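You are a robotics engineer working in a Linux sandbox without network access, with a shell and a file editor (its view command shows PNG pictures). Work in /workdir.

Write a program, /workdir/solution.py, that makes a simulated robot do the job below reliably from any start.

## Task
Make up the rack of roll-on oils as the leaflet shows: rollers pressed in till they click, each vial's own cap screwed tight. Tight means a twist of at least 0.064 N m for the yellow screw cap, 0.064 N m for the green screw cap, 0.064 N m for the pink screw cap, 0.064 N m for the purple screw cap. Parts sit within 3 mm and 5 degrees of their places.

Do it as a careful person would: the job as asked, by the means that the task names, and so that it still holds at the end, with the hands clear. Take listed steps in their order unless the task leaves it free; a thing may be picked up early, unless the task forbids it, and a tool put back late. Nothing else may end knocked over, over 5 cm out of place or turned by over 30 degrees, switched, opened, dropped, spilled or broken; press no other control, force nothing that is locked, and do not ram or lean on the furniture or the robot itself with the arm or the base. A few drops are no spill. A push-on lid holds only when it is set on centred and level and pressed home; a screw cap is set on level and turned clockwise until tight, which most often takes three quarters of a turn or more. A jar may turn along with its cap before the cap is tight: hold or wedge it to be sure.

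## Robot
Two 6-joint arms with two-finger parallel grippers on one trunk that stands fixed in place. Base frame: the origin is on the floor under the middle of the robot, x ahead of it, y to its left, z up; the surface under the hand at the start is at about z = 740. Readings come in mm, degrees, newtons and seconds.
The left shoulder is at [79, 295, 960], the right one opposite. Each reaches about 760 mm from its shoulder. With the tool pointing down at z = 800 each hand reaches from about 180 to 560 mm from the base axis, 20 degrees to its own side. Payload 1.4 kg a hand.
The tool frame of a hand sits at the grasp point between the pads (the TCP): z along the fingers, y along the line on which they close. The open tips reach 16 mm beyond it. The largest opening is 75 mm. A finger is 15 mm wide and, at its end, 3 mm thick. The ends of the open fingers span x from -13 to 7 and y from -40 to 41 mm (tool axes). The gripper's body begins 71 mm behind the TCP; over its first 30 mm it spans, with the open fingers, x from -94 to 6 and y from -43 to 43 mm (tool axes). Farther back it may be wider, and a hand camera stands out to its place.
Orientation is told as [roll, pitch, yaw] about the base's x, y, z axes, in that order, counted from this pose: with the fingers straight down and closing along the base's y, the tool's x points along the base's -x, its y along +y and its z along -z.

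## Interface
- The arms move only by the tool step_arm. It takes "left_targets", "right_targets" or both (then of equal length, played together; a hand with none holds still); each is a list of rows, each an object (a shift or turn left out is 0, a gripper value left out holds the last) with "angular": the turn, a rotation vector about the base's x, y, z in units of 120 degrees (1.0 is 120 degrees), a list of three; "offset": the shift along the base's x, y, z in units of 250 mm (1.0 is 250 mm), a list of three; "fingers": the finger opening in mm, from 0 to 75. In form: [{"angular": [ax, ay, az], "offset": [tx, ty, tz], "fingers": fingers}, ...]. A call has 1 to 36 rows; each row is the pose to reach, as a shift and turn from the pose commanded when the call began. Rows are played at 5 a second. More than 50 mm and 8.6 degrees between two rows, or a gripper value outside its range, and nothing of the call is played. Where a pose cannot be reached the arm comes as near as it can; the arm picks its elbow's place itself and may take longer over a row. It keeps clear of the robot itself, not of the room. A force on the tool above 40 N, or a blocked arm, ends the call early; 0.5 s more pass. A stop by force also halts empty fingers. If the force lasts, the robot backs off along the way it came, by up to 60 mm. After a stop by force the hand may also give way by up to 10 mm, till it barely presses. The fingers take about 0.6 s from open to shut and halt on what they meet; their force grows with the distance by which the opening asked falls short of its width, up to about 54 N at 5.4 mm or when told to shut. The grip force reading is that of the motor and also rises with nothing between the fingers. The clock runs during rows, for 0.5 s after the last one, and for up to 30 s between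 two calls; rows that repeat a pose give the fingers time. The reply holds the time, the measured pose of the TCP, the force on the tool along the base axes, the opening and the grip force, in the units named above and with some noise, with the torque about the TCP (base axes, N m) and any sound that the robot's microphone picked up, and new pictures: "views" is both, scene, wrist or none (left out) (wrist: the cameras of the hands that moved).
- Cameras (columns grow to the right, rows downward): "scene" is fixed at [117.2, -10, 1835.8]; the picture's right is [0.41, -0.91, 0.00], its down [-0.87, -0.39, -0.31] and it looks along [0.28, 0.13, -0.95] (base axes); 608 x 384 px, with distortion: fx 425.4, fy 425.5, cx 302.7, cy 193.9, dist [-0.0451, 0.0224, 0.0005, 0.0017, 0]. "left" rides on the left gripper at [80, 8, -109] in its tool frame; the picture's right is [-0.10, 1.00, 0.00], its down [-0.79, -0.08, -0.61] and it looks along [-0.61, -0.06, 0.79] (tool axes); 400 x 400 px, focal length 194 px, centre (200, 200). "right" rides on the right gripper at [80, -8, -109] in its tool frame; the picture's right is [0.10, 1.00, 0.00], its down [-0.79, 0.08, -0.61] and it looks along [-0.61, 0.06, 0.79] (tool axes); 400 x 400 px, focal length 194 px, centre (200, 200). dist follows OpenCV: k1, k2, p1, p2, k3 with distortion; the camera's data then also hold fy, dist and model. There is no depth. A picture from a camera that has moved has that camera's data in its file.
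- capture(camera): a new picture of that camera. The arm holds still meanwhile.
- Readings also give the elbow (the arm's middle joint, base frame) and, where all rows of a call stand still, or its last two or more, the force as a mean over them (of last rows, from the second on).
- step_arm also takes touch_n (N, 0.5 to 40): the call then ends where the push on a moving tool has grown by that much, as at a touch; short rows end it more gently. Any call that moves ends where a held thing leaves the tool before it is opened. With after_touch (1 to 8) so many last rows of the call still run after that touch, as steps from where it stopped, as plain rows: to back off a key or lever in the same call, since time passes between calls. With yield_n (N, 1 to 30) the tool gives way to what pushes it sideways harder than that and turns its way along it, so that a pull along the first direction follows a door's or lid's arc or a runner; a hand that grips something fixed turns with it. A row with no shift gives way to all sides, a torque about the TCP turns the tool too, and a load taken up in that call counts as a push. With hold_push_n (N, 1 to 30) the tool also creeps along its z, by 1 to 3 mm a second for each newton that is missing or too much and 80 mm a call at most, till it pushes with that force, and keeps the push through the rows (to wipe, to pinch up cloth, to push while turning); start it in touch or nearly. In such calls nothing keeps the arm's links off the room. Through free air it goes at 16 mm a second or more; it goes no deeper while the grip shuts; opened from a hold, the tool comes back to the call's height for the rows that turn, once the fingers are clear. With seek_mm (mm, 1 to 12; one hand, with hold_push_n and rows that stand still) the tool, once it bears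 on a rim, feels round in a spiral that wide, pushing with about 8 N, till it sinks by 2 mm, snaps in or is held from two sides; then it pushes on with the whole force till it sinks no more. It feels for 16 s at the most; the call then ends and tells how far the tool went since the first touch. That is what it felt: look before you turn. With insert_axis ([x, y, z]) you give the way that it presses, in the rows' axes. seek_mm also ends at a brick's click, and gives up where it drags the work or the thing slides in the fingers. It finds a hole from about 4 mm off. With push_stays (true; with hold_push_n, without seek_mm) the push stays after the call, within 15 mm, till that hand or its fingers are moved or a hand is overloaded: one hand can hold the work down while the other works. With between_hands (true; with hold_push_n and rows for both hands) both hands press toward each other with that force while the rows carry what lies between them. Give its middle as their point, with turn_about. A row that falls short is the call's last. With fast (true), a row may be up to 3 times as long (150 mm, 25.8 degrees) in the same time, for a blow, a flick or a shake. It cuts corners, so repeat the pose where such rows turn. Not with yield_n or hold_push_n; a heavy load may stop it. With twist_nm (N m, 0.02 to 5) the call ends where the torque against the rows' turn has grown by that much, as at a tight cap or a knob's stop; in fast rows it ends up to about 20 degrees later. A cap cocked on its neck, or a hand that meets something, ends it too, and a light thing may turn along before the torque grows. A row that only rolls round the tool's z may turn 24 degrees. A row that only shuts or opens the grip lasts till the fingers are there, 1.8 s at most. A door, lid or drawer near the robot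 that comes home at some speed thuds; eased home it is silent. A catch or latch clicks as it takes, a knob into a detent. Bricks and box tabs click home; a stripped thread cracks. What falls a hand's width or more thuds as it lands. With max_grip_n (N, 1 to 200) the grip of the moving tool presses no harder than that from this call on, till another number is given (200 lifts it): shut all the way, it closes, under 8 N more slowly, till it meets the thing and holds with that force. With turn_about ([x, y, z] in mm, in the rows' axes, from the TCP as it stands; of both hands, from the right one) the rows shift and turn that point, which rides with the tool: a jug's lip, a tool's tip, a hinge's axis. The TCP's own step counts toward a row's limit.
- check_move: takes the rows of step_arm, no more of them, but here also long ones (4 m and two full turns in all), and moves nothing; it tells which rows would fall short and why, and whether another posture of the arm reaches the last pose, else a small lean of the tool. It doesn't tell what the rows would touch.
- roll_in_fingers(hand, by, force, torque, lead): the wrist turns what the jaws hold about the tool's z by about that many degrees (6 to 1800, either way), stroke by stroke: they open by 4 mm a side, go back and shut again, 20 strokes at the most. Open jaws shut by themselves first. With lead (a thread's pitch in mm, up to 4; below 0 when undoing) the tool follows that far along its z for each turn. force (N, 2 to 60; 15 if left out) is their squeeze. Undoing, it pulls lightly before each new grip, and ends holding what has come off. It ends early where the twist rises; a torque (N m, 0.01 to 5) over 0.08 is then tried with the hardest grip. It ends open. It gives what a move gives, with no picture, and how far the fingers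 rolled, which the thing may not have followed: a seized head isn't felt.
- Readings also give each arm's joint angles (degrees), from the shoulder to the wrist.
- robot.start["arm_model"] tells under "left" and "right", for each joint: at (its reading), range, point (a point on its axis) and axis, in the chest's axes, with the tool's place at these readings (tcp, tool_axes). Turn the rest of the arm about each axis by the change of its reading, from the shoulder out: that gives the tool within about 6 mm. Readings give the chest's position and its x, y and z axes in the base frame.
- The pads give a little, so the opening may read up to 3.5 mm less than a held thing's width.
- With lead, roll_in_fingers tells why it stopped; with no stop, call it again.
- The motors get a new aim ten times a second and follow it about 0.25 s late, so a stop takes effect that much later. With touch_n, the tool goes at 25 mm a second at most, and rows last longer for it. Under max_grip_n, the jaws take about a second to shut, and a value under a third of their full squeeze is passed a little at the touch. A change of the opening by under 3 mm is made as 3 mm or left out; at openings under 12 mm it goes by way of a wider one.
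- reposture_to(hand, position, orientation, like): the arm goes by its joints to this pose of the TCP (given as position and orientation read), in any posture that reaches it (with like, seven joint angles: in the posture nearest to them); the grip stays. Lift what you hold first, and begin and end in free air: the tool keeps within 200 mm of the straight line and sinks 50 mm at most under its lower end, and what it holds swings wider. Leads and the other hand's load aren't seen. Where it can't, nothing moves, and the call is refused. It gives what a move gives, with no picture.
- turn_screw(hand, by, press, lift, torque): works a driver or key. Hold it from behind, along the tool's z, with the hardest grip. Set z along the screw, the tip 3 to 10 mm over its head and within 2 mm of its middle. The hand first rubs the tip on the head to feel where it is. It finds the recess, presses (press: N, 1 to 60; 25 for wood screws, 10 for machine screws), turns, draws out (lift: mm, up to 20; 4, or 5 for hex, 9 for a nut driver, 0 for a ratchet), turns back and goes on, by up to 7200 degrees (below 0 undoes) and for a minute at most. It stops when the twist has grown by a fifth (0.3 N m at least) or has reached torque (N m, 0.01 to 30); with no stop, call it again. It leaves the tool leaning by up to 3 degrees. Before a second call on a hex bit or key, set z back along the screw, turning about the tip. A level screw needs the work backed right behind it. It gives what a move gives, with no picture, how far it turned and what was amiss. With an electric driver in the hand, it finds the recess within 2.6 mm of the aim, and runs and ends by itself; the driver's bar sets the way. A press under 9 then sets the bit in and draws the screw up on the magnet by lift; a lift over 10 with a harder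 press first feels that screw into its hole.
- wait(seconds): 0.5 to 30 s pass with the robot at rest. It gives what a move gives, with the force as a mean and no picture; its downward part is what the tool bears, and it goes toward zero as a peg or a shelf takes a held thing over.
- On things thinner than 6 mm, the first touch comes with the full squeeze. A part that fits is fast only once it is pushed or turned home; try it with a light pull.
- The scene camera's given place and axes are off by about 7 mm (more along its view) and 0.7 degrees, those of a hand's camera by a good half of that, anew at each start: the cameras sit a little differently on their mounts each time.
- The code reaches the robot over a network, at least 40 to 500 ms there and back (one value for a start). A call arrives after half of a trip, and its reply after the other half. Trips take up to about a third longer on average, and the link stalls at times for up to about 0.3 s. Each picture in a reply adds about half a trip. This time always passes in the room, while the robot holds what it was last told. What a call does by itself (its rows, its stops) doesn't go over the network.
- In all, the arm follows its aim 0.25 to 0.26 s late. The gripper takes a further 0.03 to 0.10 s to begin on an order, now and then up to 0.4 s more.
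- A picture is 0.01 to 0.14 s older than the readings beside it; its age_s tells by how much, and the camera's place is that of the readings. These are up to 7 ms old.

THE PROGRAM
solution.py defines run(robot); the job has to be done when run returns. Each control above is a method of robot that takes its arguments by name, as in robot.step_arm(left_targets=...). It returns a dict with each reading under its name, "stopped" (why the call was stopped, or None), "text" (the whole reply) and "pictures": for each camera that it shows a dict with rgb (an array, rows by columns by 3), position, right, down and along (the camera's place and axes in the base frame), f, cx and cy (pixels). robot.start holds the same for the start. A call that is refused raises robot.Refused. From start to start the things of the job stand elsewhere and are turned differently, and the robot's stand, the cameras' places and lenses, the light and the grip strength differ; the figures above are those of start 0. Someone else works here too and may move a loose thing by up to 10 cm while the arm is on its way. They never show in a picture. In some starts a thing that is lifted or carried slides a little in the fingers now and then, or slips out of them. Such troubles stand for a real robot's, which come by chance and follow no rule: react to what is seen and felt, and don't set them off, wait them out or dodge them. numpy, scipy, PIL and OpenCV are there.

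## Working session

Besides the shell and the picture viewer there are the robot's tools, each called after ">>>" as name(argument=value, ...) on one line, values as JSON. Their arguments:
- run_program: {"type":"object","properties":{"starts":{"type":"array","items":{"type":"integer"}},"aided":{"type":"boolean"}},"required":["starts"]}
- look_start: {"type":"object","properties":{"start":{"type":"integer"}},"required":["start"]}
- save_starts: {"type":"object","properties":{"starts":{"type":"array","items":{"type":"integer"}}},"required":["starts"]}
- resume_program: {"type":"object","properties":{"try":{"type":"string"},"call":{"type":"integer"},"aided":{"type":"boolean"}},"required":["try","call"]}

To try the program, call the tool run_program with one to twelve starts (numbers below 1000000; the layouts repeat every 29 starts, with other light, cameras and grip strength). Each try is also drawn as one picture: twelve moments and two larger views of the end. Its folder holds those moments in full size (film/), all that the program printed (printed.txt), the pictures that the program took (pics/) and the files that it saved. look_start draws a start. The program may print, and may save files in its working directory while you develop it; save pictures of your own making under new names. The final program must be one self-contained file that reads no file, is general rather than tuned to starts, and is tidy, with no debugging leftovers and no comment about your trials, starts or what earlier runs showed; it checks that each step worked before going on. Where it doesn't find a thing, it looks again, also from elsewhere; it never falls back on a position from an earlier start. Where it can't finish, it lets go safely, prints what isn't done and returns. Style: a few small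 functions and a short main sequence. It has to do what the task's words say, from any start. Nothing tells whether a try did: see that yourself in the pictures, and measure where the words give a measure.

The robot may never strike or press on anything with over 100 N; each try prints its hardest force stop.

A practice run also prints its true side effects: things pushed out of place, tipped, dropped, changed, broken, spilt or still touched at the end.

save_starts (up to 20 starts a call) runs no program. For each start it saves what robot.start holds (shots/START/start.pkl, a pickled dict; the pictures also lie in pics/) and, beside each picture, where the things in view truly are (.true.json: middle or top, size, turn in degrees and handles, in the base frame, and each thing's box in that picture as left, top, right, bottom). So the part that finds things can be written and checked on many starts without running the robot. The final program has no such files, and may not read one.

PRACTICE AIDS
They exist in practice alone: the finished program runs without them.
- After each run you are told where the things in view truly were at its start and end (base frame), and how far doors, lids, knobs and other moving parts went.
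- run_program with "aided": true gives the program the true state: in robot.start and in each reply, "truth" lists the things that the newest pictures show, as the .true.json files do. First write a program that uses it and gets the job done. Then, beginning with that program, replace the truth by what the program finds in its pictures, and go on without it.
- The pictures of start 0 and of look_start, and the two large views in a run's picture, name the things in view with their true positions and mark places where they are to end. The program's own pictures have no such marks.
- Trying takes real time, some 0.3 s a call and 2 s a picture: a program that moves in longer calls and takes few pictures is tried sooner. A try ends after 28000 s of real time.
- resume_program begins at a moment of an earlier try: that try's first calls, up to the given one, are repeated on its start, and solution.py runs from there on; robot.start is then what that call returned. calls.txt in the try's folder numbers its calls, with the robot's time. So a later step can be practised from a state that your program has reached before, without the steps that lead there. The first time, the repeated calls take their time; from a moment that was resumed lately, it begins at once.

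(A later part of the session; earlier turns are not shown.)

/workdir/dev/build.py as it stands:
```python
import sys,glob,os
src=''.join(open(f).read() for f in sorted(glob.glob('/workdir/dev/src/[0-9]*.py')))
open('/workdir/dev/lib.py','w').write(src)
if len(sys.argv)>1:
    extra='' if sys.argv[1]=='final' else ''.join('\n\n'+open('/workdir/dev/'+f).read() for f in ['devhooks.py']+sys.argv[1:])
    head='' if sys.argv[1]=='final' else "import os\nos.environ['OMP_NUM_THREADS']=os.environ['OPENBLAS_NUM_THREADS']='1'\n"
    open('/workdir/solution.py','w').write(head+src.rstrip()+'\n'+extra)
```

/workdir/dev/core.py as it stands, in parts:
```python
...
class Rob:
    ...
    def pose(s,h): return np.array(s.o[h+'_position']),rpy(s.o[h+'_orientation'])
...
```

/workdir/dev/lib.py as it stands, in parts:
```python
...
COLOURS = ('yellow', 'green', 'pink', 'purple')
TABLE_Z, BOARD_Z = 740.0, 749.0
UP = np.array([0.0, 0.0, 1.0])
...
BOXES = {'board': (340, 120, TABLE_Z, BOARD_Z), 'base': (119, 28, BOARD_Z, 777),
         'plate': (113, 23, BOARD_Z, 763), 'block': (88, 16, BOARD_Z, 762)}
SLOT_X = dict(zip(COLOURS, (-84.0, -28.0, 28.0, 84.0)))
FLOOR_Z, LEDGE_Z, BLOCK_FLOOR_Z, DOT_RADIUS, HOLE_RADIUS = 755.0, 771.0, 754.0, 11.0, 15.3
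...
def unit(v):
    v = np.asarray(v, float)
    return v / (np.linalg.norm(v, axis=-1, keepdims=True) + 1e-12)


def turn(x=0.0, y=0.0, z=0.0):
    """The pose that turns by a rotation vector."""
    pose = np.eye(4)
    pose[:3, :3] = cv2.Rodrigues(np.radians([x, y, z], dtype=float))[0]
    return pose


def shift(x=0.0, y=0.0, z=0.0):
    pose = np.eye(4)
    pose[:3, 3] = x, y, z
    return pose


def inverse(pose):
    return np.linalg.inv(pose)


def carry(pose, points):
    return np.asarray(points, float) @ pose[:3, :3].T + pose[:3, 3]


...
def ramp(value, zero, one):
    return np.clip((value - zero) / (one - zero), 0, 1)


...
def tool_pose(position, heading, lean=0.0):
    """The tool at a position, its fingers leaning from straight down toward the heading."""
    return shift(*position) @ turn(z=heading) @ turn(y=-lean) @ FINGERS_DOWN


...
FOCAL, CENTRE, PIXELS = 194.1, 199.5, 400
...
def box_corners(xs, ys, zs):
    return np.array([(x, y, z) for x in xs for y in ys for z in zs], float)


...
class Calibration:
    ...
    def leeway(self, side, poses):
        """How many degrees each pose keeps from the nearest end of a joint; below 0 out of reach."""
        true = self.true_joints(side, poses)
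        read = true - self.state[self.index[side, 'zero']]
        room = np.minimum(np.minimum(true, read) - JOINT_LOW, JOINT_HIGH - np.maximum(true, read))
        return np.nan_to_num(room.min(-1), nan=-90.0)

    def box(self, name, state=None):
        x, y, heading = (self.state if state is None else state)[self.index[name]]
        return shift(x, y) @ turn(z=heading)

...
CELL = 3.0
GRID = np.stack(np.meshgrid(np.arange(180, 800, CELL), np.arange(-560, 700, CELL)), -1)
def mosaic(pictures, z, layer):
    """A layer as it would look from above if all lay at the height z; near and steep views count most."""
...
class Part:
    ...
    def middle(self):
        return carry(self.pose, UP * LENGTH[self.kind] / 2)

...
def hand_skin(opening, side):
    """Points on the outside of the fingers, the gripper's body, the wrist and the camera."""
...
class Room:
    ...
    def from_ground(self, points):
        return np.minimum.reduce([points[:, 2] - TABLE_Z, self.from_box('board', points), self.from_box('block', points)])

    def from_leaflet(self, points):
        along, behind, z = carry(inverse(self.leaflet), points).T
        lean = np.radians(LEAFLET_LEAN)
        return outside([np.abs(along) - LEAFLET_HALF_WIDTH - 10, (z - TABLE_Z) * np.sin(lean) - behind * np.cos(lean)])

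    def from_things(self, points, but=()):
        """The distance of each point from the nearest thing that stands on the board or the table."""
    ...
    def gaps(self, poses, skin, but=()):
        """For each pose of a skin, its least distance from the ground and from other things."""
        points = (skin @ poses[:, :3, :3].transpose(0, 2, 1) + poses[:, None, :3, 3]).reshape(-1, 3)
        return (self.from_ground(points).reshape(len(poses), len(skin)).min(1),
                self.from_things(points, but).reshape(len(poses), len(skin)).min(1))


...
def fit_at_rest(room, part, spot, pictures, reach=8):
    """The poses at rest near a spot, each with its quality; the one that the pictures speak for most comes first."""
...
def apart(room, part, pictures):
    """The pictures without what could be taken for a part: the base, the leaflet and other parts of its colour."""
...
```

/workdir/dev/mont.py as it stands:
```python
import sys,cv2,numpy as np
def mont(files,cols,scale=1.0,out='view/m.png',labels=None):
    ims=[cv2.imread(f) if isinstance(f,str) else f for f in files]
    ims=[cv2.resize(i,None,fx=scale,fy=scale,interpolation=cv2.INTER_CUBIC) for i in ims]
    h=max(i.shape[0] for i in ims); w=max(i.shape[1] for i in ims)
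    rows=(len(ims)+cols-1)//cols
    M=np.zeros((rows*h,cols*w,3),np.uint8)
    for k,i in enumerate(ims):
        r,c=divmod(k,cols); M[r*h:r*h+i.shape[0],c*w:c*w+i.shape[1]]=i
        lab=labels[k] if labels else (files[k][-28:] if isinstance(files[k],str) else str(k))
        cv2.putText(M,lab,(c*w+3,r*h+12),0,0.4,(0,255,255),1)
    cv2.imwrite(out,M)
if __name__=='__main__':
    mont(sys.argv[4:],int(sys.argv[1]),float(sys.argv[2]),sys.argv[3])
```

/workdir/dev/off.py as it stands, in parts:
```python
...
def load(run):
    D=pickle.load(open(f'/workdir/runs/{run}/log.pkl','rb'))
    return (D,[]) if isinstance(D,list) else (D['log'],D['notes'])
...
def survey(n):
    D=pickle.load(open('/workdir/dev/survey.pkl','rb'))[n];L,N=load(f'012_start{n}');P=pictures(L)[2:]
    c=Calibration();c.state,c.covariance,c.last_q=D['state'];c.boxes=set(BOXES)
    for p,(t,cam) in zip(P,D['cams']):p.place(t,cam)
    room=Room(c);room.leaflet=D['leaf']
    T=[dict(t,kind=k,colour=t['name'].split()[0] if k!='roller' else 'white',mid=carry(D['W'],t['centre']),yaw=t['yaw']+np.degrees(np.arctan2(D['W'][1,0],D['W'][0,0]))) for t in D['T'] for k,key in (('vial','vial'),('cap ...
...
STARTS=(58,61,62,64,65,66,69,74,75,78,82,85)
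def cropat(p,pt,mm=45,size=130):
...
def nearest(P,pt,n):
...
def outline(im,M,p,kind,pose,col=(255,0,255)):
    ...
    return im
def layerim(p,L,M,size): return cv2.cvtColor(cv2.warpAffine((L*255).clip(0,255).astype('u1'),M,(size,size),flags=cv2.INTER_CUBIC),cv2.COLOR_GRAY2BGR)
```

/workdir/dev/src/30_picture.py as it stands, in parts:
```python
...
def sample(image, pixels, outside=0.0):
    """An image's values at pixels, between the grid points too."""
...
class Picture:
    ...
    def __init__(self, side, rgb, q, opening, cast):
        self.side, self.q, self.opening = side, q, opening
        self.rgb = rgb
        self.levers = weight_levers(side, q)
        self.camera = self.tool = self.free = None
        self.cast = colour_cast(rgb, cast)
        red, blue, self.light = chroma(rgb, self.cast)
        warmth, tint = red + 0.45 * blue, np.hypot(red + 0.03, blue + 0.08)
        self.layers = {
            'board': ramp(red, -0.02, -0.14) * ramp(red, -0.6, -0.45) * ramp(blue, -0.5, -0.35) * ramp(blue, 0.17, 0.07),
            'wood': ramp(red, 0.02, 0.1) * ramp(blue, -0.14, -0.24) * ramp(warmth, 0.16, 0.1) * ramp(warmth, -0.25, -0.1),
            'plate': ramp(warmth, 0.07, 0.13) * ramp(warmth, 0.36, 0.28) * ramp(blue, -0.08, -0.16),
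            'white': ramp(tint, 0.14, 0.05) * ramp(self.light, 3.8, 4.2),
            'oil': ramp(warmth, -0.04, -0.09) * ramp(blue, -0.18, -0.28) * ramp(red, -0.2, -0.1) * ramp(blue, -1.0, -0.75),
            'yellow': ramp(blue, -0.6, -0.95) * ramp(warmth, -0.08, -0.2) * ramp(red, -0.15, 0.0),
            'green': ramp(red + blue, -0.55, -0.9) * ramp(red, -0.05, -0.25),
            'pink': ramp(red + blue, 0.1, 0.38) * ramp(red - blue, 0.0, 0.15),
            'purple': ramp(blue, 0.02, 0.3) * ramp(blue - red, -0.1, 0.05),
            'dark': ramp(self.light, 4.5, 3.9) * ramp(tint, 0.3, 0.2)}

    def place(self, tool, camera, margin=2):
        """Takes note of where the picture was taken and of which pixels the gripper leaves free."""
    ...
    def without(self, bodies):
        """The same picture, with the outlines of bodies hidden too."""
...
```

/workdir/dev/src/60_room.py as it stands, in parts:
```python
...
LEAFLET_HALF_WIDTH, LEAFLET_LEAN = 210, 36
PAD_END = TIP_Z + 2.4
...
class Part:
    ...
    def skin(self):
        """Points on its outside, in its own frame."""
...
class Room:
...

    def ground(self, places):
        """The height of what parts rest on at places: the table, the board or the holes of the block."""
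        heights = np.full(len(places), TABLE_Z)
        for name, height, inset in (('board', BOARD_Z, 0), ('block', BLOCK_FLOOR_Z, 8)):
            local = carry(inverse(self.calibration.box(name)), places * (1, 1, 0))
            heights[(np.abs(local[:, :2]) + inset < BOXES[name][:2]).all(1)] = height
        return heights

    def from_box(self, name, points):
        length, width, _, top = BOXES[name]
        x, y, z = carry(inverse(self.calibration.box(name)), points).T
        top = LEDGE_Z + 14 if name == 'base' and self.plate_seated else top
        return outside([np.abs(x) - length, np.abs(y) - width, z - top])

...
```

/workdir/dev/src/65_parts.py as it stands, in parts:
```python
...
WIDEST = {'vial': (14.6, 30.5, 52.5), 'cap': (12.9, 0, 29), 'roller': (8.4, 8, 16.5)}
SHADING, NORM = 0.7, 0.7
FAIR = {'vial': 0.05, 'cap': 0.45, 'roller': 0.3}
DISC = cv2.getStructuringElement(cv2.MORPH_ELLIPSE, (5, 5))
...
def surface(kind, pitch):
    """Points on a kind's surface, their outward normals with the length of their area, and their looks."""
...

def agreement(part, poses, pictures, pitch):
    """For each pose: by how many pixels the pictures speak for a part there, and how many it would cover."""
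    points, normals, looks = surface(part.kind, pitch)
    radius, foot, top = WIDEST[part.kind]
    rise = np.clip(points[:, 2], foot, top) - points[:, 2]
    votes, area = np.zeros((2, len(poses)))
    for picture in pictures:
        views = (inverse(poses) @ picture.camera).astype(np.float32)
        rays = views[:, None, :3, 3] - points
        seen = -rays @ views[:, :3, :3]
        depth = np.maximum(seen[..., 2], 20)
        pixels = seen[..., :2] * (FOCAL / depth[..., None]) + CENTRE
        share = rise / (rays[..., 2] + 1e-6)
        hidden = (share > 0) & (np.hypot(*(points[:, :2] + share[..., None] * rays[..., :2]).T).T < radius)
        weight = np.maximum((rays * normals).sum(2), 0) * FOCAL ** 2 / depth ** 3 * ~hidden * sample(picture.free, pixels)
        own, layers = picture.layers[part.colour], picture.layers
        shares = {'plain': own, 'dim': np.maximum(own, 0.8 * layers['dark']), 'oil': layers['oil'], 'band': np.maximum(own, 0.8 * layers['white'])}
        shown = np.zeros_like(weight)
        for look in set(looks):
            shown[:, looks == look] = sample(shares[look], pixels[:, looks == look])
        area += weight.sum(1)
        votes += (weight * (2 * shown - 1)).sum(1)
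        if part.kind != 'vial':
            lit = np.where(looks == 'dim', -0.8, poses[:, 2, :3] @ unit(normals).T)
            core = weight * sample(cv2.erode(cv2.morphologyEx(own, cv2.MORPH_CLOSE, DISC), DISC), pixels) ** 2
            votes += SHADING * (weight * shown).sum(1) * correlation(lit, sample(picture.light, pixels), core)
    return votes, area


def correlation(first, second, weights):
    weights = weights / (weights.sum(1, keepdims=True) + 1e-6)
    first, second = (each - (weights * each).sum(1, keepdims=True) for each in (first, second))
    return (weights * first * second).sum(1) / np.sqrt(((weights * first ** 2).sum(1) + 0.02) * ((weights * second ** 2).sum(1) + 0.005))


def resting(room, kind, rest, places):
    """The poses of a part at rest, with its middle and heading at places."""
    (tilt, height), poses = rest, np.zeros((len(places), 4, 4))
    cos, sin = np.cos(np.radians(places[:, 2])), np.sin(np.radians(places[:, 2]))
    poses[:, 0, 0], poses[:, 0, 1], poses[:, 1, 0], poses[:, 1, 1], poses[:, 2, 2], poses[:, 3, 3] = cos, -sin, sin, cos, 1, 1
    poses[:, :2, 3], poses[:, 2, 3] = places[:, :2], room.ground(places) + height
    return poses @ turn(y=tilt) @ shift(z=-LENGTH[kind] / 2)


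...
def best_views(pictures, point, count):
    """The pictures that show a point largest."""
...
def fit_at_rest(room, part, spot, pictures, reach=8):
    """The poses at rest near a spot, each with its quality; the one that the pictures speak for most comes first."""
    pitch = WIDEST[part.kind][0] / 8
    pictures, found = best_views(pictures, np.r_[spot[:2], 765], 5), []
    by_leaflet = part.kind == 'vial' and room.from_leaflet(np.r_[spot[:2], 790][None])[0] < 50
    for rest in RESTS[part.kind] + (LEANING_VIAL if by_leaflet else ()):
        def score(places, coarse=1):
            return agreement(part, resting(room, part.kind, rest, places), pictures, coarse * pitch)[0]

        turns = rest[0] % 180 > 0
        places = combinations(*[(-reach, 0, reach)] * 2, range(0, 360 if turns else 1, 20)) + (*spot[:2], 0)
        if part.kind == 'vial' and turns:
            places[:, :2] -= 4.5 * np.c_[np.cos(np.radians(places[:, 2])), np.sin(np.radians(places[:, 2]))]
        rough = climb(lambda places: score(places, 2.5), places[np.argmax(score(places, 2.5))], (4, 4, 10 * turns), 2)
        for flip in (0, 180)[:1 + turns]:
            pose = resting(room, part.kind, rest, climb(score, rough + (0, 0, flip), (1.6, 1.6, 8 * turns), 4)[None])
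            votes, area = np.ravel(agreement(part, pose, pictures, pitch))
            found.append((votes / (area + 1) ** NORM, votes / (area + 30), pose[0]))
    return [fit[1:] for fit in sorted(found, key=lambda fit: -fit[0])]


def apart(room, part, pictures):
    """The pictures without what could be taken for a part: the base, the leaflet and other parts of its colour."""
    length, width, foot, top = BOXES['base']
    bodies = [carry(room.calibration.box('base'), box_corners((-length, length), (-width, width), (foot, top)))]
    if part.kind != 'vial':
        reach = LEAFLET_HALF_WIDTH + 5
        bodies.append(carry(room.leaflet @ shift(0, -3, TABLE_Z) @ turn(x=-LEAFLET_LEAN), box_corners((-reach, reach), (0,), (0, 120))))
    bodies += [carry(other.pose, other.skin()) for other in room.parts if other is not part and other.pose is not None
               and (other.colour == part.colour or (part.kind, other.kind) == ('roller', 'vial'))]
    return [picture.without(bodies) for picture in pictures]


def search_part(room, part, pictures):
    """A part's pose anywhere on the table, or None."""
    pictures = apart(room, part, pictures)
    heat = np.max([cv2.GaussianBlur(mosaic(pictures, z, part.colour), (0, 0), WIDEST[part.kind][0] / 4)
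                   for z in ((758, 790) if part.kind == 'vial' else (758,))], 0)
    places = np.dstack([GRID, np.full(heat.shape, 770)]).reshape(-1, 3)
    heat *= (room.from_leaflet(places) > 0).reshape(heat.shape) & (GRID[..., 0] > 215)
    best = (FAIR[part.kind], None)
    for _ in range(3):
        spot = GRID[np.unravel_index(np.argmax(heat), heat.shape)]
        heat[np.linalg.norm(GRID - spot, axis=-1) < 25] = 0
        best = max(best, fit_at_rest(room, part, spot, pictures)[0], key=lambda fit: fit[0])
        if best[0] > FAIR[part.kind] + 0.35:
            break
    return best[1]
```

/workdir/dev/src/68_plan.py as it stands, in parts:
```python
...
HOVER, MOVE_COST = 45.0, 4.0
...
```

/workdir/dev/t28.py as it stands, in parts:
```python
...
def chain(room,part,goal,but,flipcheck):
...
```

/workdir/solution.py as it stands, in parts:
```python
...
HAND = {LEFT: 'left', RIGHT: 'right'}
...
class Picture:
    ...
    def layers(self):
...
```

```bash
cd /workdir/dev; cat > t33.py <<'E'
from off import *
F=pickle.load(open('found.pkl','rb'));ims=[]
for n,col in ((61,'pink'),(69,'purple'),(74,'purple'),(75,'pink')):
    c,room,P,T=survey(n);room.parts=[Part(*f) for f in F[n][:4]];part=Part('vial',col);Q=apart(room,part,P)
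    t=[t for t in T if t['kind']=='vial' and t['colour']==col][0]
    heat=np.max([cv2.GaussianBlur(mosaic(Q,z,col),(0,0),3.6) for z in (758,790)],0)
    places = np.dstack([GRID, np.full(heat.shape, 770)]).reshape(-1, 3)
    heat *= (room.from_leaflet(places) > 0).reshape(heat.shape) & (GRID[..., 0] > 215)
    s=f"{n} {t['mid'].round()} q {fit_at_rest(room,part,t['mid'],Q)[0][0]:.2f}"
    for _ in range(5):
        cell=np.unravel_index(np.argmax(heat), heat.shape);spot=GRID[cell];s+=f' | {spot} {heat[cell]:.2f}';heat[np.linalg.norm(GRID - spot, axis=-1) < 25] = 0
    print(s)
    for p in nearest(P,t['mid'],3):
        im,M=cropat(p,t['mid'],55,130);ims+=[im,layerim(p,p.layers[col],M,130),layerim(p,p.layers['oil'],M,130)]
    while len(ims)%9: ims.append(ims[0]*0)
cv2.imwrite('../view/a.png',np.vstack([np.hstack(ims[k:k+9]) for k in range(0,len(ims),9)]))
E
python3 t33.py
```

```text
61 [616. 452. 786.] q 0.23 | [729. 166.] 0.13 | [741.   7.] 0.10 | [732. 139.] 0.06 | [ 393. -194.] 0.05 | [618. 460.] 0.05
69 [396. 299. 786.] q 0.02 | [738.  43.] 0.11 | [ 750. -107.] 0.08 | [417. -95.] 0.06 | [396. 313.] 0.04 | [399. -77.] 0.03
74 [520. 106. 786.] q 0.62 | [708.  82.] 0.13 | [ 798. -140.] 0.07 | [705. -71.] 0.05 | [ 447. -284.] 0.04 | [ 774. -131.] 0.04
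75 [575. 382. 786.] q 0.35 | [774.  82.] 0.11 | [ 327. -161.] 0.07 | [777.  49.] 0.05 | [462. -92.] 0.04 | [ 351. -170.] 0.03
```

View /workdir/view/a.png

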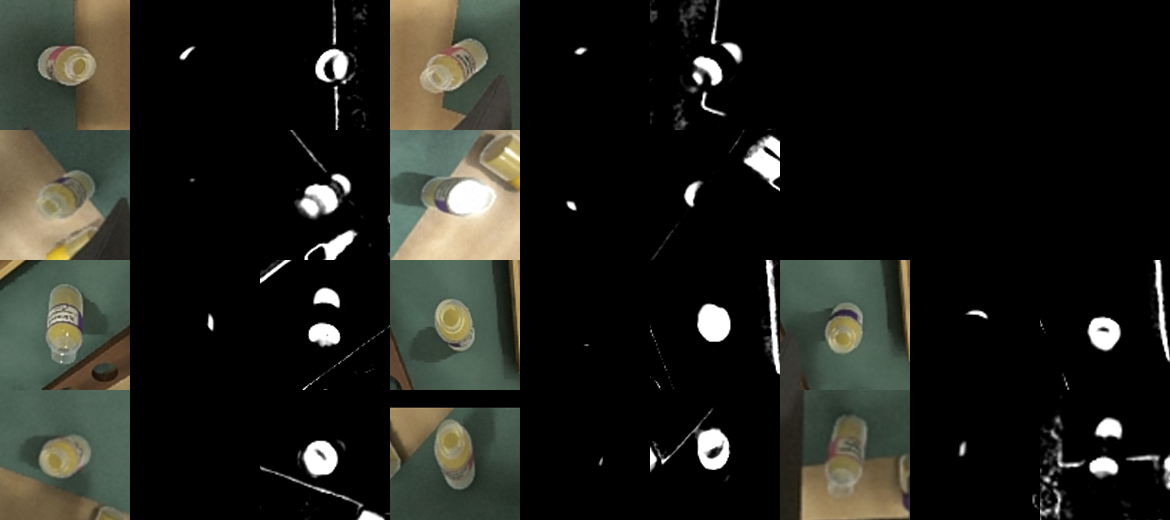

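```bash
cd /workdir/dev; python3 - <<'E'
s=open('src/30_picture.py').read()
s=s.replace('''            'dark': ramp(self.light, 4.5, 3.9) * ramp(tint, 0.3, 0.2)}
''','''            'dark': ramp(self.light, 4.5, 3.9) * ramp(tint, 0.3, 0.2)}
        self.layers['band'] = np.maximum.reduce([0.8 * self.layers['white'], *(self.layers[colour] for colour in COLOURS)])
''')
open('src/30_picture.py','w').write(s)

s=open('src/60_room.py').read()
s=s.replace('''    def ground(self, places):
        """The height of what parts rest on at places: the table, the board or the holes of the block."""
        heights = np.full(len(places), TABLE_Z)
        for name, height, inset in (('board', BOARD_Z, 0), ('block', BLOCK_FLOOR_Z, 8)):
''','''    def ground(self, places, radius=0.0):
        """The height of what parts rest on at places: the table, the board or the holes of the block."""
        heights = np.full(len(places), TABLE_Z)
        for name, height, inset in (('board', BOARD_Z, -0.7 * radius), ('block', BLOCK_FLOOR_Z, 8)):
''')
s=s.replace('''    def from_box(self''','''    def corners(self, name):
        length, width, foot, top = BOXES[name]
        return carry(self.calibration.box(name), box_corners((-length, length), (-width, width), (foot, top)))

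    def from_box(self''')
open('src/60_room.py','w').write(s)

s=open('src/65_parts.py').read()
s=s.replace("room.ground(places) + height","room.ground(places, WIDEST[kind][0]) + height")
a=s.index('def agreement');b=s.index('def correlation')
s=s[:a]+'''def in_view(kind, poses, picture, pitch):
    """For each pose and each point of a kind's surface: its pixel, and how many pixels it stands for."""
    points, normals, _ = surface(kind, pitch)
    radius, foot, top = WIDEST[kind]
    views = (inverse(poses) @ picture.camera).astype(np.float32)
    rays = views[:, None, :3, 3] - points
    seen = -rays @ views[:, :3, :3]
    depth = np.maximum(seen[..., 2], 20)
    pixels = seen[..., :2] * (FOCAL / depth[..., None]) + CENTRE
    share = (np.clip(points[:, 2], foot, top) - points[:, 2]) / (rays[..., 2] + 1e-6)
    hidden = (share > 0) & (np.hypot(*(points[:, :2] + share[..., None] * rays[..., :2]).T).T < radius)
    return pixels, np.maximum((rays * normals).sum(2), 0) * FOCAL ** 2 / depth ** 3 * ~hidden * sample(picture.free, pixels)


def agreement(part, poses, pictures, pitch):
    """For each pose: by how many pixels the pictures speak for a part there, and how many it would cover."""
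    _, normals, looks = surface(part.kind, pitch)
    votes, area = np.zeros((2, len(poses)))
    for picture in pictures:
        pixels, weight = in_view(part.kind, poses, picture, pitch)
        own = picture.layers[part.colour]
        layers = {**picture.layers, 'plain': own, 'dim': np.maximum(own, 0.8 * picture.layers['dark'])}
        shown = np.zeros_like(weight)
        for look in set(looks):
            shown[:, looks == look] = sample(layers[look], pixels[:, looks == look])
        area += weight.sum(1)
        votes += (weight * (2 * shown - 1)).sum(1)
        if part.kind != 'vial':
            lit = np.where(looks == 'dim', -0.8, poses[:, 2, :3] @ unit(normals).T)
            core = weight * sample(cv2.erode(cv2.morphologyEx(own, cv2.MORPH_CLOSE, DISC), DISC), pixels) ** 2
            votes += SHADING * (weight * shown).sum(1) * correlation(lit, sample(picture.light, pixels), core)
    return votes, area


def band_colours(vial, pictures):
    """The share of a vial's band that shows each colour."""
    counts, area, band = np.zeros(len(COLOURS)), 30.0, surface('vial', 1.0)[2] == 'band'
    for picture in best_views(pictures, vial.middle, 8):
        pixels, weight = (each[0, band] for each in in_view('vial', vial.pose[None], picture, 1.0))
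        counts += [weight @ sample(picture.layers[colour], pixels) for colour in COLOURS]
        area += weight.sum()
    return counts / area


'''+s[b:]
a=s.index('def apart')
s=s[:a]+'''def apart(room, part, pictures):
    """The pictures without what could be taken for a part: the base, the leaflet and other parts of like colour."""
    bodies = [room.corners('base')]
    if part.kind != 'vial':
        reach = LEAFLET_HALF_WIDTH + 5
        bodies.append(carry(room.leaflet @ shift(0, -3, TABLE_Z) @ turn(x=-LEAFLET_LEAN), box_corners((-reach, reach), (0,), (0, 120))))
    bodies += [carry(other.pose, other.skin()) for other in room.parts if other is not part and other.pose is not None
               and (other.colour == part.colour or 'vial' in (part.kind, other.kind))]
    return [picture.without(bodies) for picture in pictures]


def search_part(room, part, pictures):
    """A part's pose anywhere on the table, or None."""
    def blurred(image, width):
        return cv2.GaussianBlur(image, (0, 0), width / CELL)

    on_table = blurred(mosaic(pictures, TABLE_Z, 'white'), 30) < 0.42
    pictures, radius = apart(room, part, pictures), WIDEST[part.kind][0]
    layer, levels = ('oil', (760, 785)) if part.kind == 'vial' else (part.colour, (758,))
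    heat = np.max([blurred(image, 0.6 * radius) - blurred(image, 2 * radius) for image in (mosaic(pictures, z, layer) for z in levels)], 0)
    places = np.dstack([GRID, np.full(heat.shape, 765)]).reshape(-1, 3)
    heat *= on_table & (room.from_leaflet(places) > 0).reshape(heat.shape) & (np.abs(GRID[..., 0] - 480) < 265)
    best = (FAIR[part.kind], None)
    for _ in range(3):
        spot = GRID[np.unravel_index(np.argmax(heat), heat.shape)]
        heat[np.linalg.norm(GRID - spot, axis=-1) < 25] = 0
        best = max(best, fit_at_rest(room, part, spot, pictures)[0], key=lambda fit: fit[0])
        if best[0] > FAIR[part.kind] + 0.35:
            break
    return best[1]
'''
open('src/65_parts.py','w').write(s)
E
python3 build.py; cat > t32.py <<'E'
from off import *
out={}
for n in STARTS:
    c,room,P,T=survey(n);t0=time.time()
    room.parts=[Part('cap',k) for k in COLOURS]+[Part('vial',k) for k in COLOURS]+[Part('roller','white') for k in COLOURS]
    s=f'{n}'
    for part in room.parts:
        part.pose=search_part(room,part,P)
        if part.pose is None: s+=f' {part.name} MISSING';continue
        t=min([t for t in T if t['kind']==part.kind and (t['colour']==part.colour or part.kind=='vial')],key=lambda t:np.linalg.norm(t['mid']-part.middle))
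        tilt=np.degrees(np.arccos(part.pose[2,2]));d=part.middle-t['mid']
        if part.kind=='vial': part.colour=t['colour'];b=band_colours(part,apart(room,part,P));k=COLOURS.index(t['colour']);s+=f' {t["colour"][:2]} {b[k]:.2f}/{np.delete(b,k).max():.2f}'
        if abs(tilt-t['tilt'])>6 or np.abs(d).max()>2.5:s+=f" | {part.name} {t['centre']} T{t['tilt']} -> {tilt:.0f} {d.round(1)}"
    print(s,round(time.time()-t0),flush=True);out[n]=[(p.kind,p.colour,p.pose) for p in room.parts]
pickle.dump(out,open('found.pkl','wb'))
E
python3 t32.py
```

```text
58 pu 0.92/0.00 ye 0.45/0.00 gr 0.64/0.00 pi 0.25/0.00 11
61 pu 0.14/0.01 ye 0.86/0.00 gr 0.34/0.00 pi 0.12/0.00 10
62 ye 0.38/0.00 gr 0.35/0.00 pu 0.67/0.02 pi 0.30/0.00 10
64 pu 0.58/0.01 ye 0.31/0.00 gr 0.43/0.00 pi 0.79/0.00 10
65 ye 0.50/0.00 gr 0.54/0.00 pu 0.56/0.02 pi 0.12/0.00 11
66 ye 0.11/0.00 gr 0.43/0.00 pu 0.52/0.01 pi 0.55/0.00 10
69 pi 0.67/0.00 ye 0.85/0.00 gr 0.62/0.00 purple vial MISSING 11
74 ye 0.50/0.00 gr 0.75/0.00 pu 0.12/0.00 pi 0.44/0.00 11
75 pu 0.92/0.01 gr 0.77/0.00 ye 0.47/0.00 pi 0.03/0.00 11
78 | purple cap [430.0, -300.0, 754.0] T0 -> 0 [-2.9  0.2  0.5] ye 0.31/0.00 gr 0.88/0.00 pu 0.53/0.01 pi 0.48/0.00 | roller [339.0, -58.0, 748.0] T90 -> 90 [-2.7  0.8  0.4] 11
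82 pi 0.44/0.00 | pink vial [716.0, 268.0, 772.0] T55 -> 90 [  8.2   3.2 -17.5] ye 0.29/0.00 gr 0.78/0.00 pu 0.46/0.02 11
85 ye 0.66/0.00 gr 0.49/0.00 pu 0.57/0.01 pi 0.53/0.00 11
```

```bash
cd /workdir/dev; cat > t33.py <<'E'
from off import *
F=pickle.load(open('found.pkl','rb'));ims=[]
for n,col in ((82,'pink'),):
    c,room,P,T=survey(n);room.parts=[Part(*f) for f in F[n][:4]];part=Part('vial',col);Q=apart(room,part,P)
    t=[t for t in T if t['kind']=='vial' and t['colour']==col][0];print(t,room.leaflet[:3,3])
    R=fit_at_rest(room,part,t['mid'],Q)
    for q,pose in R: print(round(q,2),round(np.degrees(np.arccos(pose[2,2]))),carry(pose,UP*37),pose[:3,2])
    lean=[r[1] for r in R if .3<r[1][2,2]<.8][0]
    for p in nearest(P,t['mid'],4):
        im,M=cropat(p,t['mid'],60,200);ims+=[im.copy(),outline(outline(im,M,p,'vial',R[0][1]),M,p,'vial',lean,(0,255,0)),layerim(p,p.layers['band'],M,200),layerim(p,p.layers['oil'],M,200)]
    while len(ims)%8: ims.append(ims[0]*0)
cv2.imwrite('../view/a.png',np.vstack([np.hstack(ims[k:k+8]) for k in range(0,len(ims),8)]))
E
python3 t33.py
```

```text
{'name': 'pink oil vial', 'centre': [716.0, 268.0, 772.0], 'size': [29.0, 29.0, 74.0], 'yaw': np.float64(-50.2976939382643), 'tilt': 55, 'foot_top_z': [734.0, 809.0], 'kind': 'vial', 'colour': 'pink', 'mid': array([714.17, 266.02, 772.  ])} [729. 127.   0.]
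0.55 55 [714.47 265.22 773.1 ] [ 0.82 -0.01  0.57]
0.48 70 [717.07 267.02 766.3 ] [0.94 0.07 0.34]
0.41 40 [713.67 265.02 777.7 ] [ 0.64 -0.04  0.77]
0.38 90 [722.27 264.22 754.5 ] [ 1.   -0.03  0.  ]
0.08 40 [688.07 267.22 777.7 ] [-0.64  0.06  0.77]
-0.0 55 [697.47 266.02 773.1 ] [-0.82  0.    0.57]
-0.05 70 [707.87 265.22 766.3 ] [-0.94  0.    0.34]
-0.16 90 [727.87 264.22 754.5 ] [-1.    0.09  0.  ]
-0.16 0 [718.57 264.82 777.  ] [0. 0. 1.]
```

View /workdir/view/a.png

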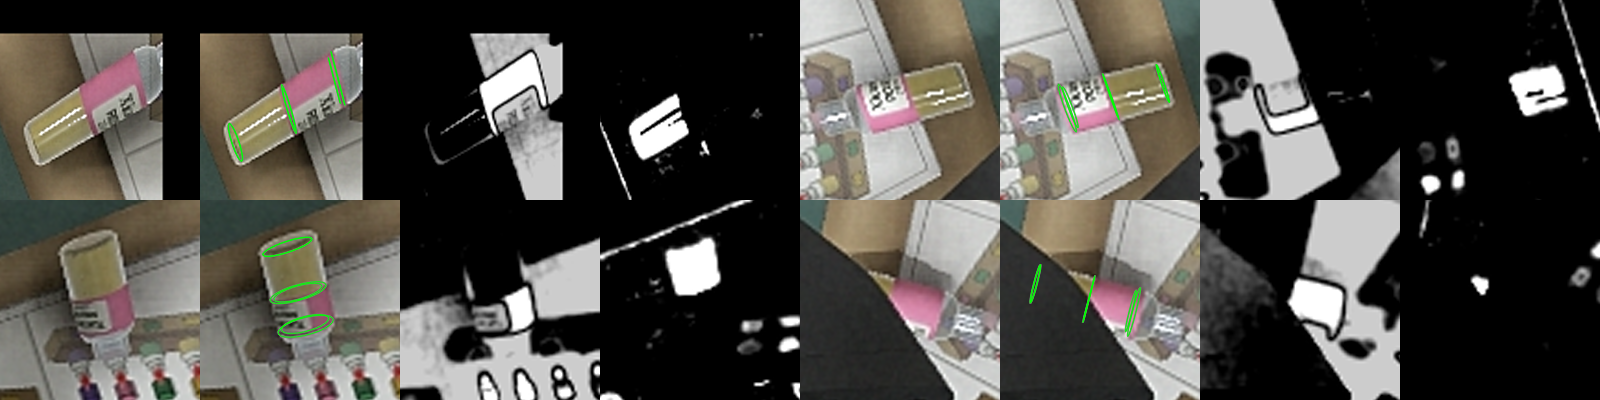

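```bash
cd /workdir/dev; sed -i 's/\[None\])\[0\] < 50/[None])[0] < 85/' src/65_parts.py; python3 build.py; python3 t32.py | grep -E "^82"; cat > t34.py <<'E'
from t28 import *
F=pickle.load(open('found.pkl','rb'))
def found(n):
    c,room,P,T=survey(n);room.parts=[Part(*f) for f in F[n] if f[2] is not None];return c,room
if __name__=='__main__':
  for n in eval(sys.argv[1]):
    t0=time.time();out=[];c,room=found(n);B=c.box('base');sl=lambda col,z:B@shift(SLOT_X[col],0,z)
    def do(p,goal,but):
        s,bad=chain(room,p,goal,but,0)
        if bad>7 or p.kind=='plate' and bad>3:out.append(s)
    do(Part('plate','plate',c.box('plate')@shift(z=749)),B@shift(z=LEDGE_Z),('base',));c.boxes.discard('plate');room.plate_seated=True
    V={p.colour:p for p in room.parts if p.kind=='vial'};R=dict(zip(COLOURS,[p for p in room.parts if p.kind=='roller']));C={p.colour:p for p in room.parts if p.kind=='cap'}
    for col in V:do(V[col],sl(col,755),('base',))
    for col in V:do(R[col],sl(col,823),(V[col],))
    for col in V:do(C[col],sl(col,822),(V[col],R.get(col)))
    print(n,n%29,round(time.time()-t0),'|'.join(out),flush=True)
E
python3 t34.py STARTS
```

```text
82 pi 0.53/0.00 ye 0.29/0.00 gr 0.78/0.00 pu 0.46/0.02 13
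58 0 13 roller[656, -173]T90: r90e r-40 l10 (22)|yellow cap[655, -58]T90: r130 l-40 l10 (17)
61 3 12 roller[677, -7]T90: FAIL|yellow cap[660, -159]T90: r130 l55 l15 (16)
62 4 14 roller[508, 9]T135: l-100 l-45 l10 (17)|roller[645, -47]T90: l140 r50 l10 (19)
64 6 13 green cap[554, -390]T90: r-90 l50 l10 (16)|pink cap[654, -294]T90: r120 r50 l10 (16)
65 7 8 roller[694, 128]T90: FAIL
66 8 8 roller[540, -89]T90: r-80 l50 l10 (20)
69 11 10 pink vial[687, 345]T90: l140 r60 l10 (15)
74 16 9 roller[594, -166]T90: r110 l-45 l10 (16)
75 17 10 purple vial[525, 463]T90: l90 l60 r15 (15)|roller[694, 122]T135: FAIL
78 20 22 roller[597, -213]T90: r110 r50 l10 (16)|roller[559, -68]T0: FAIL|roller[339, -53]T90: r90e r50 l10 (19)|yellow cap[648, -256]T90: r120 l-40 l10 (16)
82 24 8 plate[629, 17]T0: l35 (8)|pink vial[715, 265]T55: l100 r60 l15 (15)
85 27 13 roller[701, -43]T0: FAIL|roller[424, -121]T90: r90 l50 r15 (19)|roller[505, -351]T90: r90 l50 l15 (15)
```

```bash
cd /workdir/dev; cat > t35.py <<'E'
from t34 import *
for n,xy in ((61,(677,-7)),(65,(694,128)),(75,(694,122)),(85,(701,-43)),(78,(559,-68))):
    c,room=found(n);B=c.box('base');c.boxes.discard('plate');room.plate_seated=True
    for p in room.parts:
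        if p.kind=='vial':p.pose=B@shift(SLOT_X[p.colour],0,755)
    part=min(room.parts,key=lambda p:np.linalg.norm(p.middle[:2]-xy));print(n,part.middle.round(),part.pose[:3,2].round(2),'stand',c.state[c.index[1,'stand']][:3].round(),c.state[c.index[-1,'stand']][:3].round(),'zero',c.state[c.index[1,'zero']].round(),c.state[c.index[-1,'zero']].round(),'leaf',room.from_leaflet(part.middle[None]).round())
    spins=np.array([turn(z=a) for a in np.arange(0,360,7.5)]);R=[]
    for side in HAND:
      for h,d,x in ((14.5,5.5,-1),(12.8,3,-1),(14,2,3),(12,2,3)):
        best=None
        for lean in np.arange(-180,180,2.5):
            hold=shift(x,0,PAD_END-d)@inverse(tool_pose((0,0,h),0,lean));tools=part.pose@spins@inverse(hold)
            lw=np.minimum(*(c.leeway(side,shift(z=u)@tools) for u in (0,HOVER)));ok=(lw>3)&(tools[:,2,2]<-.4)
            if not ok.any():continue
            sk=hand_skin(28.8,side);g,t=room.gaps(tools[ok],sk,(part,));m=np.minimum(g,t-2);k=m.argmax()
            if best is None or m[k]>best[0]:
                pts=carry(tools[ok][k],sk);best=(m[k].round(1),lean,'g',g[k].round(1),sk[room.from_ground(pts).argmin()].round(),'t',t[k].round(1),sk[room.from_things(pts,(part,)).argmin()].round(),'lw',lw[ok][k].round(),'down',np.degrees(np.arccos(-tools[ok][k][2,2])).round())
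        if best:print('   ',side,(h,d,x),*best)
E
python3 t35.py
```

```text
61 [677.  -7. 748.] [-0.54  0.84  0.  ] stand [ 4. -2. -3.] [-1.  3. -3.] zero [ 1.  0. -1. -1.  1. -5.] [ 1. -0.  0. -2.  3.  0.] leaf [41.]
    1 (14.5, 5.5, -1) -3.3 -42.5 g -3.3 [  7. -16.  17.] t 25.8 [ 7. 16. 17.] lw 5.0 down 48.0
    1 (12.8, 3, -1) -1.6 -42.5 g -1.6 [  7. -16.  17.] t 27.0 [ 7. 16. 17.] lw 5.0 down 48.0
    1 (14, 2, 3) 2.0 -42.5 g 2.0 [  7. -16.  17.] t 29.1 [ 7. 16. 17.] lw 3.0 down 48.0
    1 (12, 2, 3) 1.9 -40.0 g 1.9 [  7. -16.  17.] t 28.2 [ 7. 16. 17.] lw 15.0 down 50.0
    -1 (14.5, 5.5, -1) -5.9 90.0 g -5.9 [ 7. 16. 17.] t 16.3 [-70.  35. -54.] lw 17.0 down 38.0
    -1 (12.8, 3, -1) -4.0 90.0 g -4.0 [ 7. 16. 17.] t 18.3 [-70.  35. -54.] lw 18.0 down 38.0
    -1 (14, 2, 3) -3.2 90.0 g -3.2 [ 7. 16. 17.] t 16.8 [-50.  31. -40.] lw 19.0 down 38.0
    -1 (12, 2, 3) -3.2 90.0 g -3.2 [ 7. 16. 17.] t 17.6 [-50.  31. -40.] lw 19.0 down 38.0
65 [694. 128. 748.] [0.69 0.72 0.  ] stand [-4. -2. -1.] [10.  2.  2.] zero [ 1. -0. -0. -1.  2. -2.] [ 0.  0.  0.  1. -1. -4.] leaf [32.]
    1 (14.5, 5.5, -1) -5.2 -95.0 g -5.2 [-12. -17.  10.] t 17.6 [ 7. 16. 17.] lw 4.0 down 30.0
    1 (12.8, 3, -1) -4.8 125.0 g -4.8 [ 7. 17. 10.] t 21.3 [ 105.   28. -119.] lw 10.0 down 41.0
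    1 (14, 2, 3) -2.6 110.0 g -2.6 [ 7. 16. 17.] t 21.8 [ -8. -16.  17.] lw 7.0 down 36.0
    1 (12, 2, 3) -3.9 120.0 g -3.9 [ 7. 17. 10.] t 18.0 [ 105.   28. -119.] lw 30.0 down 41.0
75 [694. 122. 749.] [ 0.68 -0.21 -0.71] stand [ 7. -0. -4.] [ 1.  1. -1.] zero [ 0.  0. -0.  2.  1. -3.] [ 0.  0.  0.  1. -0.  3.] leaf [49.]
    1 (14.5, 5.5, -1) -2.6 175.0 g -2.6 [ 7. 14. 17.] t 34.1 [-8. 16. 17.] lw 15.0 down 40.0
    1 (12.8, 3, -1) 0.5 175.0 g 0.5 [ 7. 14. 17.] t 38.0 [-8. 16. 17.] lw 18.0 down 40.0
    1 (14, 2, 3) 3.0 175.0 g 3.0 [ 7. 14. 17.] t 37.0 [-8. 16. 17.] lw 14.0 down 40.0
    1 (12, 2, 3) 4.4 175.0 g 4.4 [ 7. 14. 17.] t 38.9 [-8. 16. 17.] lw 15.0 down 40.0
85 [701. -43. 751.] [0. 0. 1.] stand [17.  2. -2.] [-14.  -1.  -1.] zero [-1.  0.  0.  2. -4. -3.] [-1. -0. -0. -3. -0.  4.] leaf [40.]
    1 (14.5, 5.5, -1) -8.9 55.0 g -8.9 [ 108.   -6. -119.] t 24.9 [  7.  38. -68.] lw 4.0 down 55.0
    1 (12.8, 3, -1) -9.1 55.0 g -9.1 [ 108.   -6. -119.] t 23.9 [  7.  38. -68.] lw 9.0 down 55.0
    1 (14, 2, 3) -4.1 55.0 g -4.1 [ 108.   -6. -119.] t 29.1 [  7.  38. -68.] lw 5.0 down 55.0
    1 (12, 2, 3) -6.1 55.0 g -6.1 [ 108.   -6. -119.] t 27.2 [  7.  38. -68.] lw 5.0 down 55.0
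    -1 (14.5, 5.5, -1) -1.5 52.5 g -1.5 [ 108.    6. -119.] t 8.9 [  84.    9. -138.] lw 10.0 down 53.0
    -1 (12.8, 3, -1) -1.6 52.5 g -1.6 [ 108.    6. -119.] t 3.4 [  84.    9. -138.] lw 6.0 down 53.0
    -1 (14, 2, 3) 3.3 52.5 g 3.3 [ 108.    6. -119.] t 8.5 [  84.    9. -138.] lw 10.0 down 53.0
    -1 (12, 2, 3) 1.3 52.5 g 1.3 [ 108.    6. -119.] t 8.5 [  84.    9. -138.] lw 11.0 down 53.0
78 [559. -68. 765.] [0. 0. 1.] stand [-1.  3. -1.] [ 5. -3. -0.] zero [-0.  0. -0.  0.  1.  2.] [-1.  0.  0.  0. -3.  3.] leaf [144.]
    1 (14.5, 5.5, -1) -4.4 32.5 g -2.4 [ 7. 14. 17.] t -2.4 [ 7. 14. 17.] lw 9.0 down 33.0
    1 (12.8, 3, -1) -4.0 32.5 g -2.0 [ 7. 14. 17.] t -2.0 [ 7. 14. 17.] lw 5.0 down 33.0
    1 (14, 2, 3) 0.1 35.0 g 2.1 [ 7. 14. 17.] t 2.1 [ 7. 14. 17.] lw 10.0 down 35.0
    1 (12, 2, 3) -1.8 32.5 g 0.2 [ 7. 14. 17.] t 0.2 [ 7. 14. 17.] lw 4.0 down 33.0
    -1 (14.5, 5.5, -1) -1.6 -5.0 g 0.4 [-8. 14. 17.] t 0.4 [-8. 14. 17.] lw 4.0 down 5.0
    -1 (12.8, 3, -1) -0.8 -5.0 g 1.2 [-8. 14. 17.] t 1.2 [-8. 14. 17.] lw 4.0 down 5.0
    -1 (14, 2, 3) 1.5 -2.5 g 3.5 [ -8. -14.  17.] t 3.5 [ -8. -14.  17.] lw 3.0 down 3.0
    -1 (12, 2, 3) -0.5 -2.5 g 1.5 [ -8. -14.  17.] t 1.5 [ -8. -14.  17.] lw 3.0 down 3.0
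```

```bash
cd /workdir/dev; cat exp7.py exp7b.py | cut -c1-260; echo; cat exp8.py | cut -c1-260; python3 - <<'E'
import pickle,glob
D=pickle.load(open('/workdir/runs/016_start28/log.pkl','rb'))['log']
for e in D:
    if 'heard' in e['o'].get('text',''): print(e['o']['text']);print({k:v for k,v in e['o'].items() if k not in('text','pictures','truth')}.keys());break
print([e['o']['truth'][:2] for e in D if e['o'].get('truth')][0])
E
```

```text
@spied
def run(robot):
    b=restore(robot,'/workdir/runs/014_start28/cp_vial_done.pkl');c=b.calibration
    roller=min(find(b,'roller','white'),key=lambda p:p.pose[0,3]);vial=find(b,'vial','yellow')[0]
    arm,g=plan(b,roller,slot(b,'yellow',821),(vial,),ideal=15)
    pick(b,arm,roller,g);true_hold(b,arm)
    tool=tool_for(b,arm,roller,slot(b,'yellow',821),b.hold,(vial,));b.go(arm,shift(z=40)@tool);c.loosen('base',(2,2,.5));snap(b,arm,'over');true_hold(b,arm)
    checkpoint(robot,'roller_hover',b)
    for err in ((2,0),(0,-2),(0,3.5),(0,0)):
        arm.ease(shift(z=16)@tool);snap(b,arm,'over');true_hold(b,arm);tr(b,'yellow oil','roller i',near=tool[:3,3])
        v=true_middle(b,vial,vial.middle);P=shift(v[0],v[1],821)
        tool=tool_for(b,arm,roller,P,b.hold,(vial,));arm.ease(shift(*err,3)@tool,2);show(b,f'err {err}',arm,tool);snap(b,arm,'in',False);tr(b,'yellow oil','roller i',near=tool[:3,3])
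    checkpoint(robot,'roller_on',b)
    for f in (3,6,10,14,18,24):
        press(b,arm,tool,[f],b.hold[:3,3]);snap(b,arm,'press',False);tr(b,'yellow oil','roller i',near=tool[:3,3])
    press(b,arm,tool,[10,0],b.hold[:3,3])
    release(b,arm);c.loosen('base',(3,3,1));snap(b,arm,'after');tr(b,'yellow oil','roller i',near=tool[:3,3]);checkpoint(robot,'roller_done',b)
@spied
def run(robot):
    b=restore(robot,'/workdir/runs/015_start28/cp_roller_done.pkl');c=b.calibration
    roller=max(find(b,'roller','white'),key=lambda p:p.pose[2,3]);vial=find(b,'vial','yellow')[0];arm=b.arms[1]
    tool=roller.pose@inverse(b.hold);tool=shift(z=4)@tool
    arm.ease(tool,4);arm.grip(0,30,6);show(b,'grip',arm,tool);snap(b,arm,'in',False);b.hold=inverse(arm.tool)@roller.pose;tool=shift(z=-2)@tool
    for f in (4,8,12,16,20,24):
        press(b,arm,tool,[f],b.hold[:3,3]);snap(b,arm,'press',False);tr(b,'yellow oil','roller i',near=tool[:3,3])
        if 'click' in arm.reply['text']: print(arm.reply['text'][-300:],[k for k in arm.reply if not k.startswith(('left','right'))]);break
    press(b,arm,tool,[10,0],b.hold[:3,3]);b.held=roller
    release(b,arm);c.loosen('base',(3,3,1));snap(b,arm,'after');tr(b,'yellow oil','roller i',near=tool[:3,3]);checkpoint(robot,'roller_done',b)

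@spied
def run(robot):
    b=restore(robot,'/workdir/runs/016_start28/cp_roller_done.pkl');c=b.calibration
    cap=find(b,'cap','yellow')[0];vial=find(b,'vial','yellow')[0];roller=max(find(b,'roller','white'),key=lambda p:p.pose[2,3])
    arm,g=plan(b,cap,slot(b,'yellow',816),(vial,roller),ideal=15)
    pick(b,arm,cap,g);true_hold(b,arm)
    tool=tool_for(b,arm,cap,slot(b,'yellow',816),b.hold,(vial,roller));b.go(arm,shift(z=55)@tool);c.loosen('base',(2,2,.5));snap(b,arm,'over');true_hold(b,arm)
    checkpoint(robot,'cap_hover',b)
    arm.ease(shift(z=34)@tool);snap(b,arm,'over');true_hold(b,arm);tr(b,'yellow',near=tool[:3,3])
    v=true_middle(b,vial,vial.middle);P=shift(v[0],v[1],816);tool=tool_for(b,arm,cap,P,b.hold,(vial,roller))
    for z in (14,8,4,0,-4):
        arm.ease(shift(z=z)@tool,2);show(b,f'z {z}',arm,tool);snap(b,arm,'in',False);tr(b,'yellow',near=tool[:3,3])
    checkpoint(robot,'cap_on',b)
    tool=shift(z=arm.tool[2,3]-tool[2,3])@tool
    print([round(float(c.leeway(arm.side,about(v,turn(z=a))@tool))) for a in range(-90,91,15)])
    for k in range(2):
        tool=stroke(b,arm,tool,v,-20,3);show(b,'turn',arm,tool);snap(b,arm,'turn',False);tr(b,'yellow',near=tool[:3,3])
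    press(b,arm,tool,[0],b.hold[:3,3])
    release(b,arm);snap(b,arm,'after');tr(b,'yellow',near=tool[:3,3]);checkpoint(robot,'cap_set',b)
time_s: 385.5
left_position: [435.9, 123.3, 844.0]
left_orientation: [0.0, -18.4, -24.0]
left_ft_force: [-0.1, -0.1, 15.6]
left_wrist_torque: [-0.07, -0.06, -0.03]
left_grip_width: 15.6
left_grip_force: 26.5
left_joint angles: [25.2, 29.8, 0.0, 98.1, 33.7, 90.4, 1.1]
left_elbow: [196.9, 235.8, 1188.9]
right_position: [226.9, -493.6, 959.9]
right_orientation: [-1.0, 2.7, -49.7]
right_ft_force: [0.3, -0.1, 0.0]
right_wrist_torque: [0.01, 0.0, 0.04]
right_grip_width: 74.9
right_grip_force: 0.0
right_joint angles: [-48.8, 8.7, 0.0, 100.3, 73.7, 91.0, 0.9]
right_elbow: [99.0, -345.2, 1221.1]
left joints allow a turn about the tool's z of: [120.0, -120.0]
chest position: [-0.3, 0.2, 960.0]
chest axes: [[1.0, 0.0, 0.0002], [0.0, 1.0, 0.0001], [-0.0002, -0.0001, 1.0]]
heard: snap
dict_keys(['stopped', 'time_s', 'left_position', 'left_orientation', 'left_ft_force', 'left_wrist_torque', 'left_grip_width', 'left_grip_force', 'left_joint angles', 'left_elbow', 'right_position', 'right_orientation', 'right_ft_force', 'right_wrist_torque', 'right_grip_width', 'right_grip_force', 'right_joint angles', 'right_elbow', "left joints allow a turn about the tool's z of", 'chest position', 'chest axes', 'heard'])
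[{'name': 'bamboo base', 'centre': [440.0, 36.0, 763.0], 'size': [238.0, 56.0, 28.0], 'yaw': -91.0, 'tilt': 0, 'foot_top_z': [749.0, 777.0]}, {'name': 'hole plate', 'centre': [439.0, 35.0, 778.0], 'size': [226.0, 46.0, 14.0], 'yaw': -91.0, 'tilt': 0, 'foot_top_z': [771.0, 785.0]}]
```

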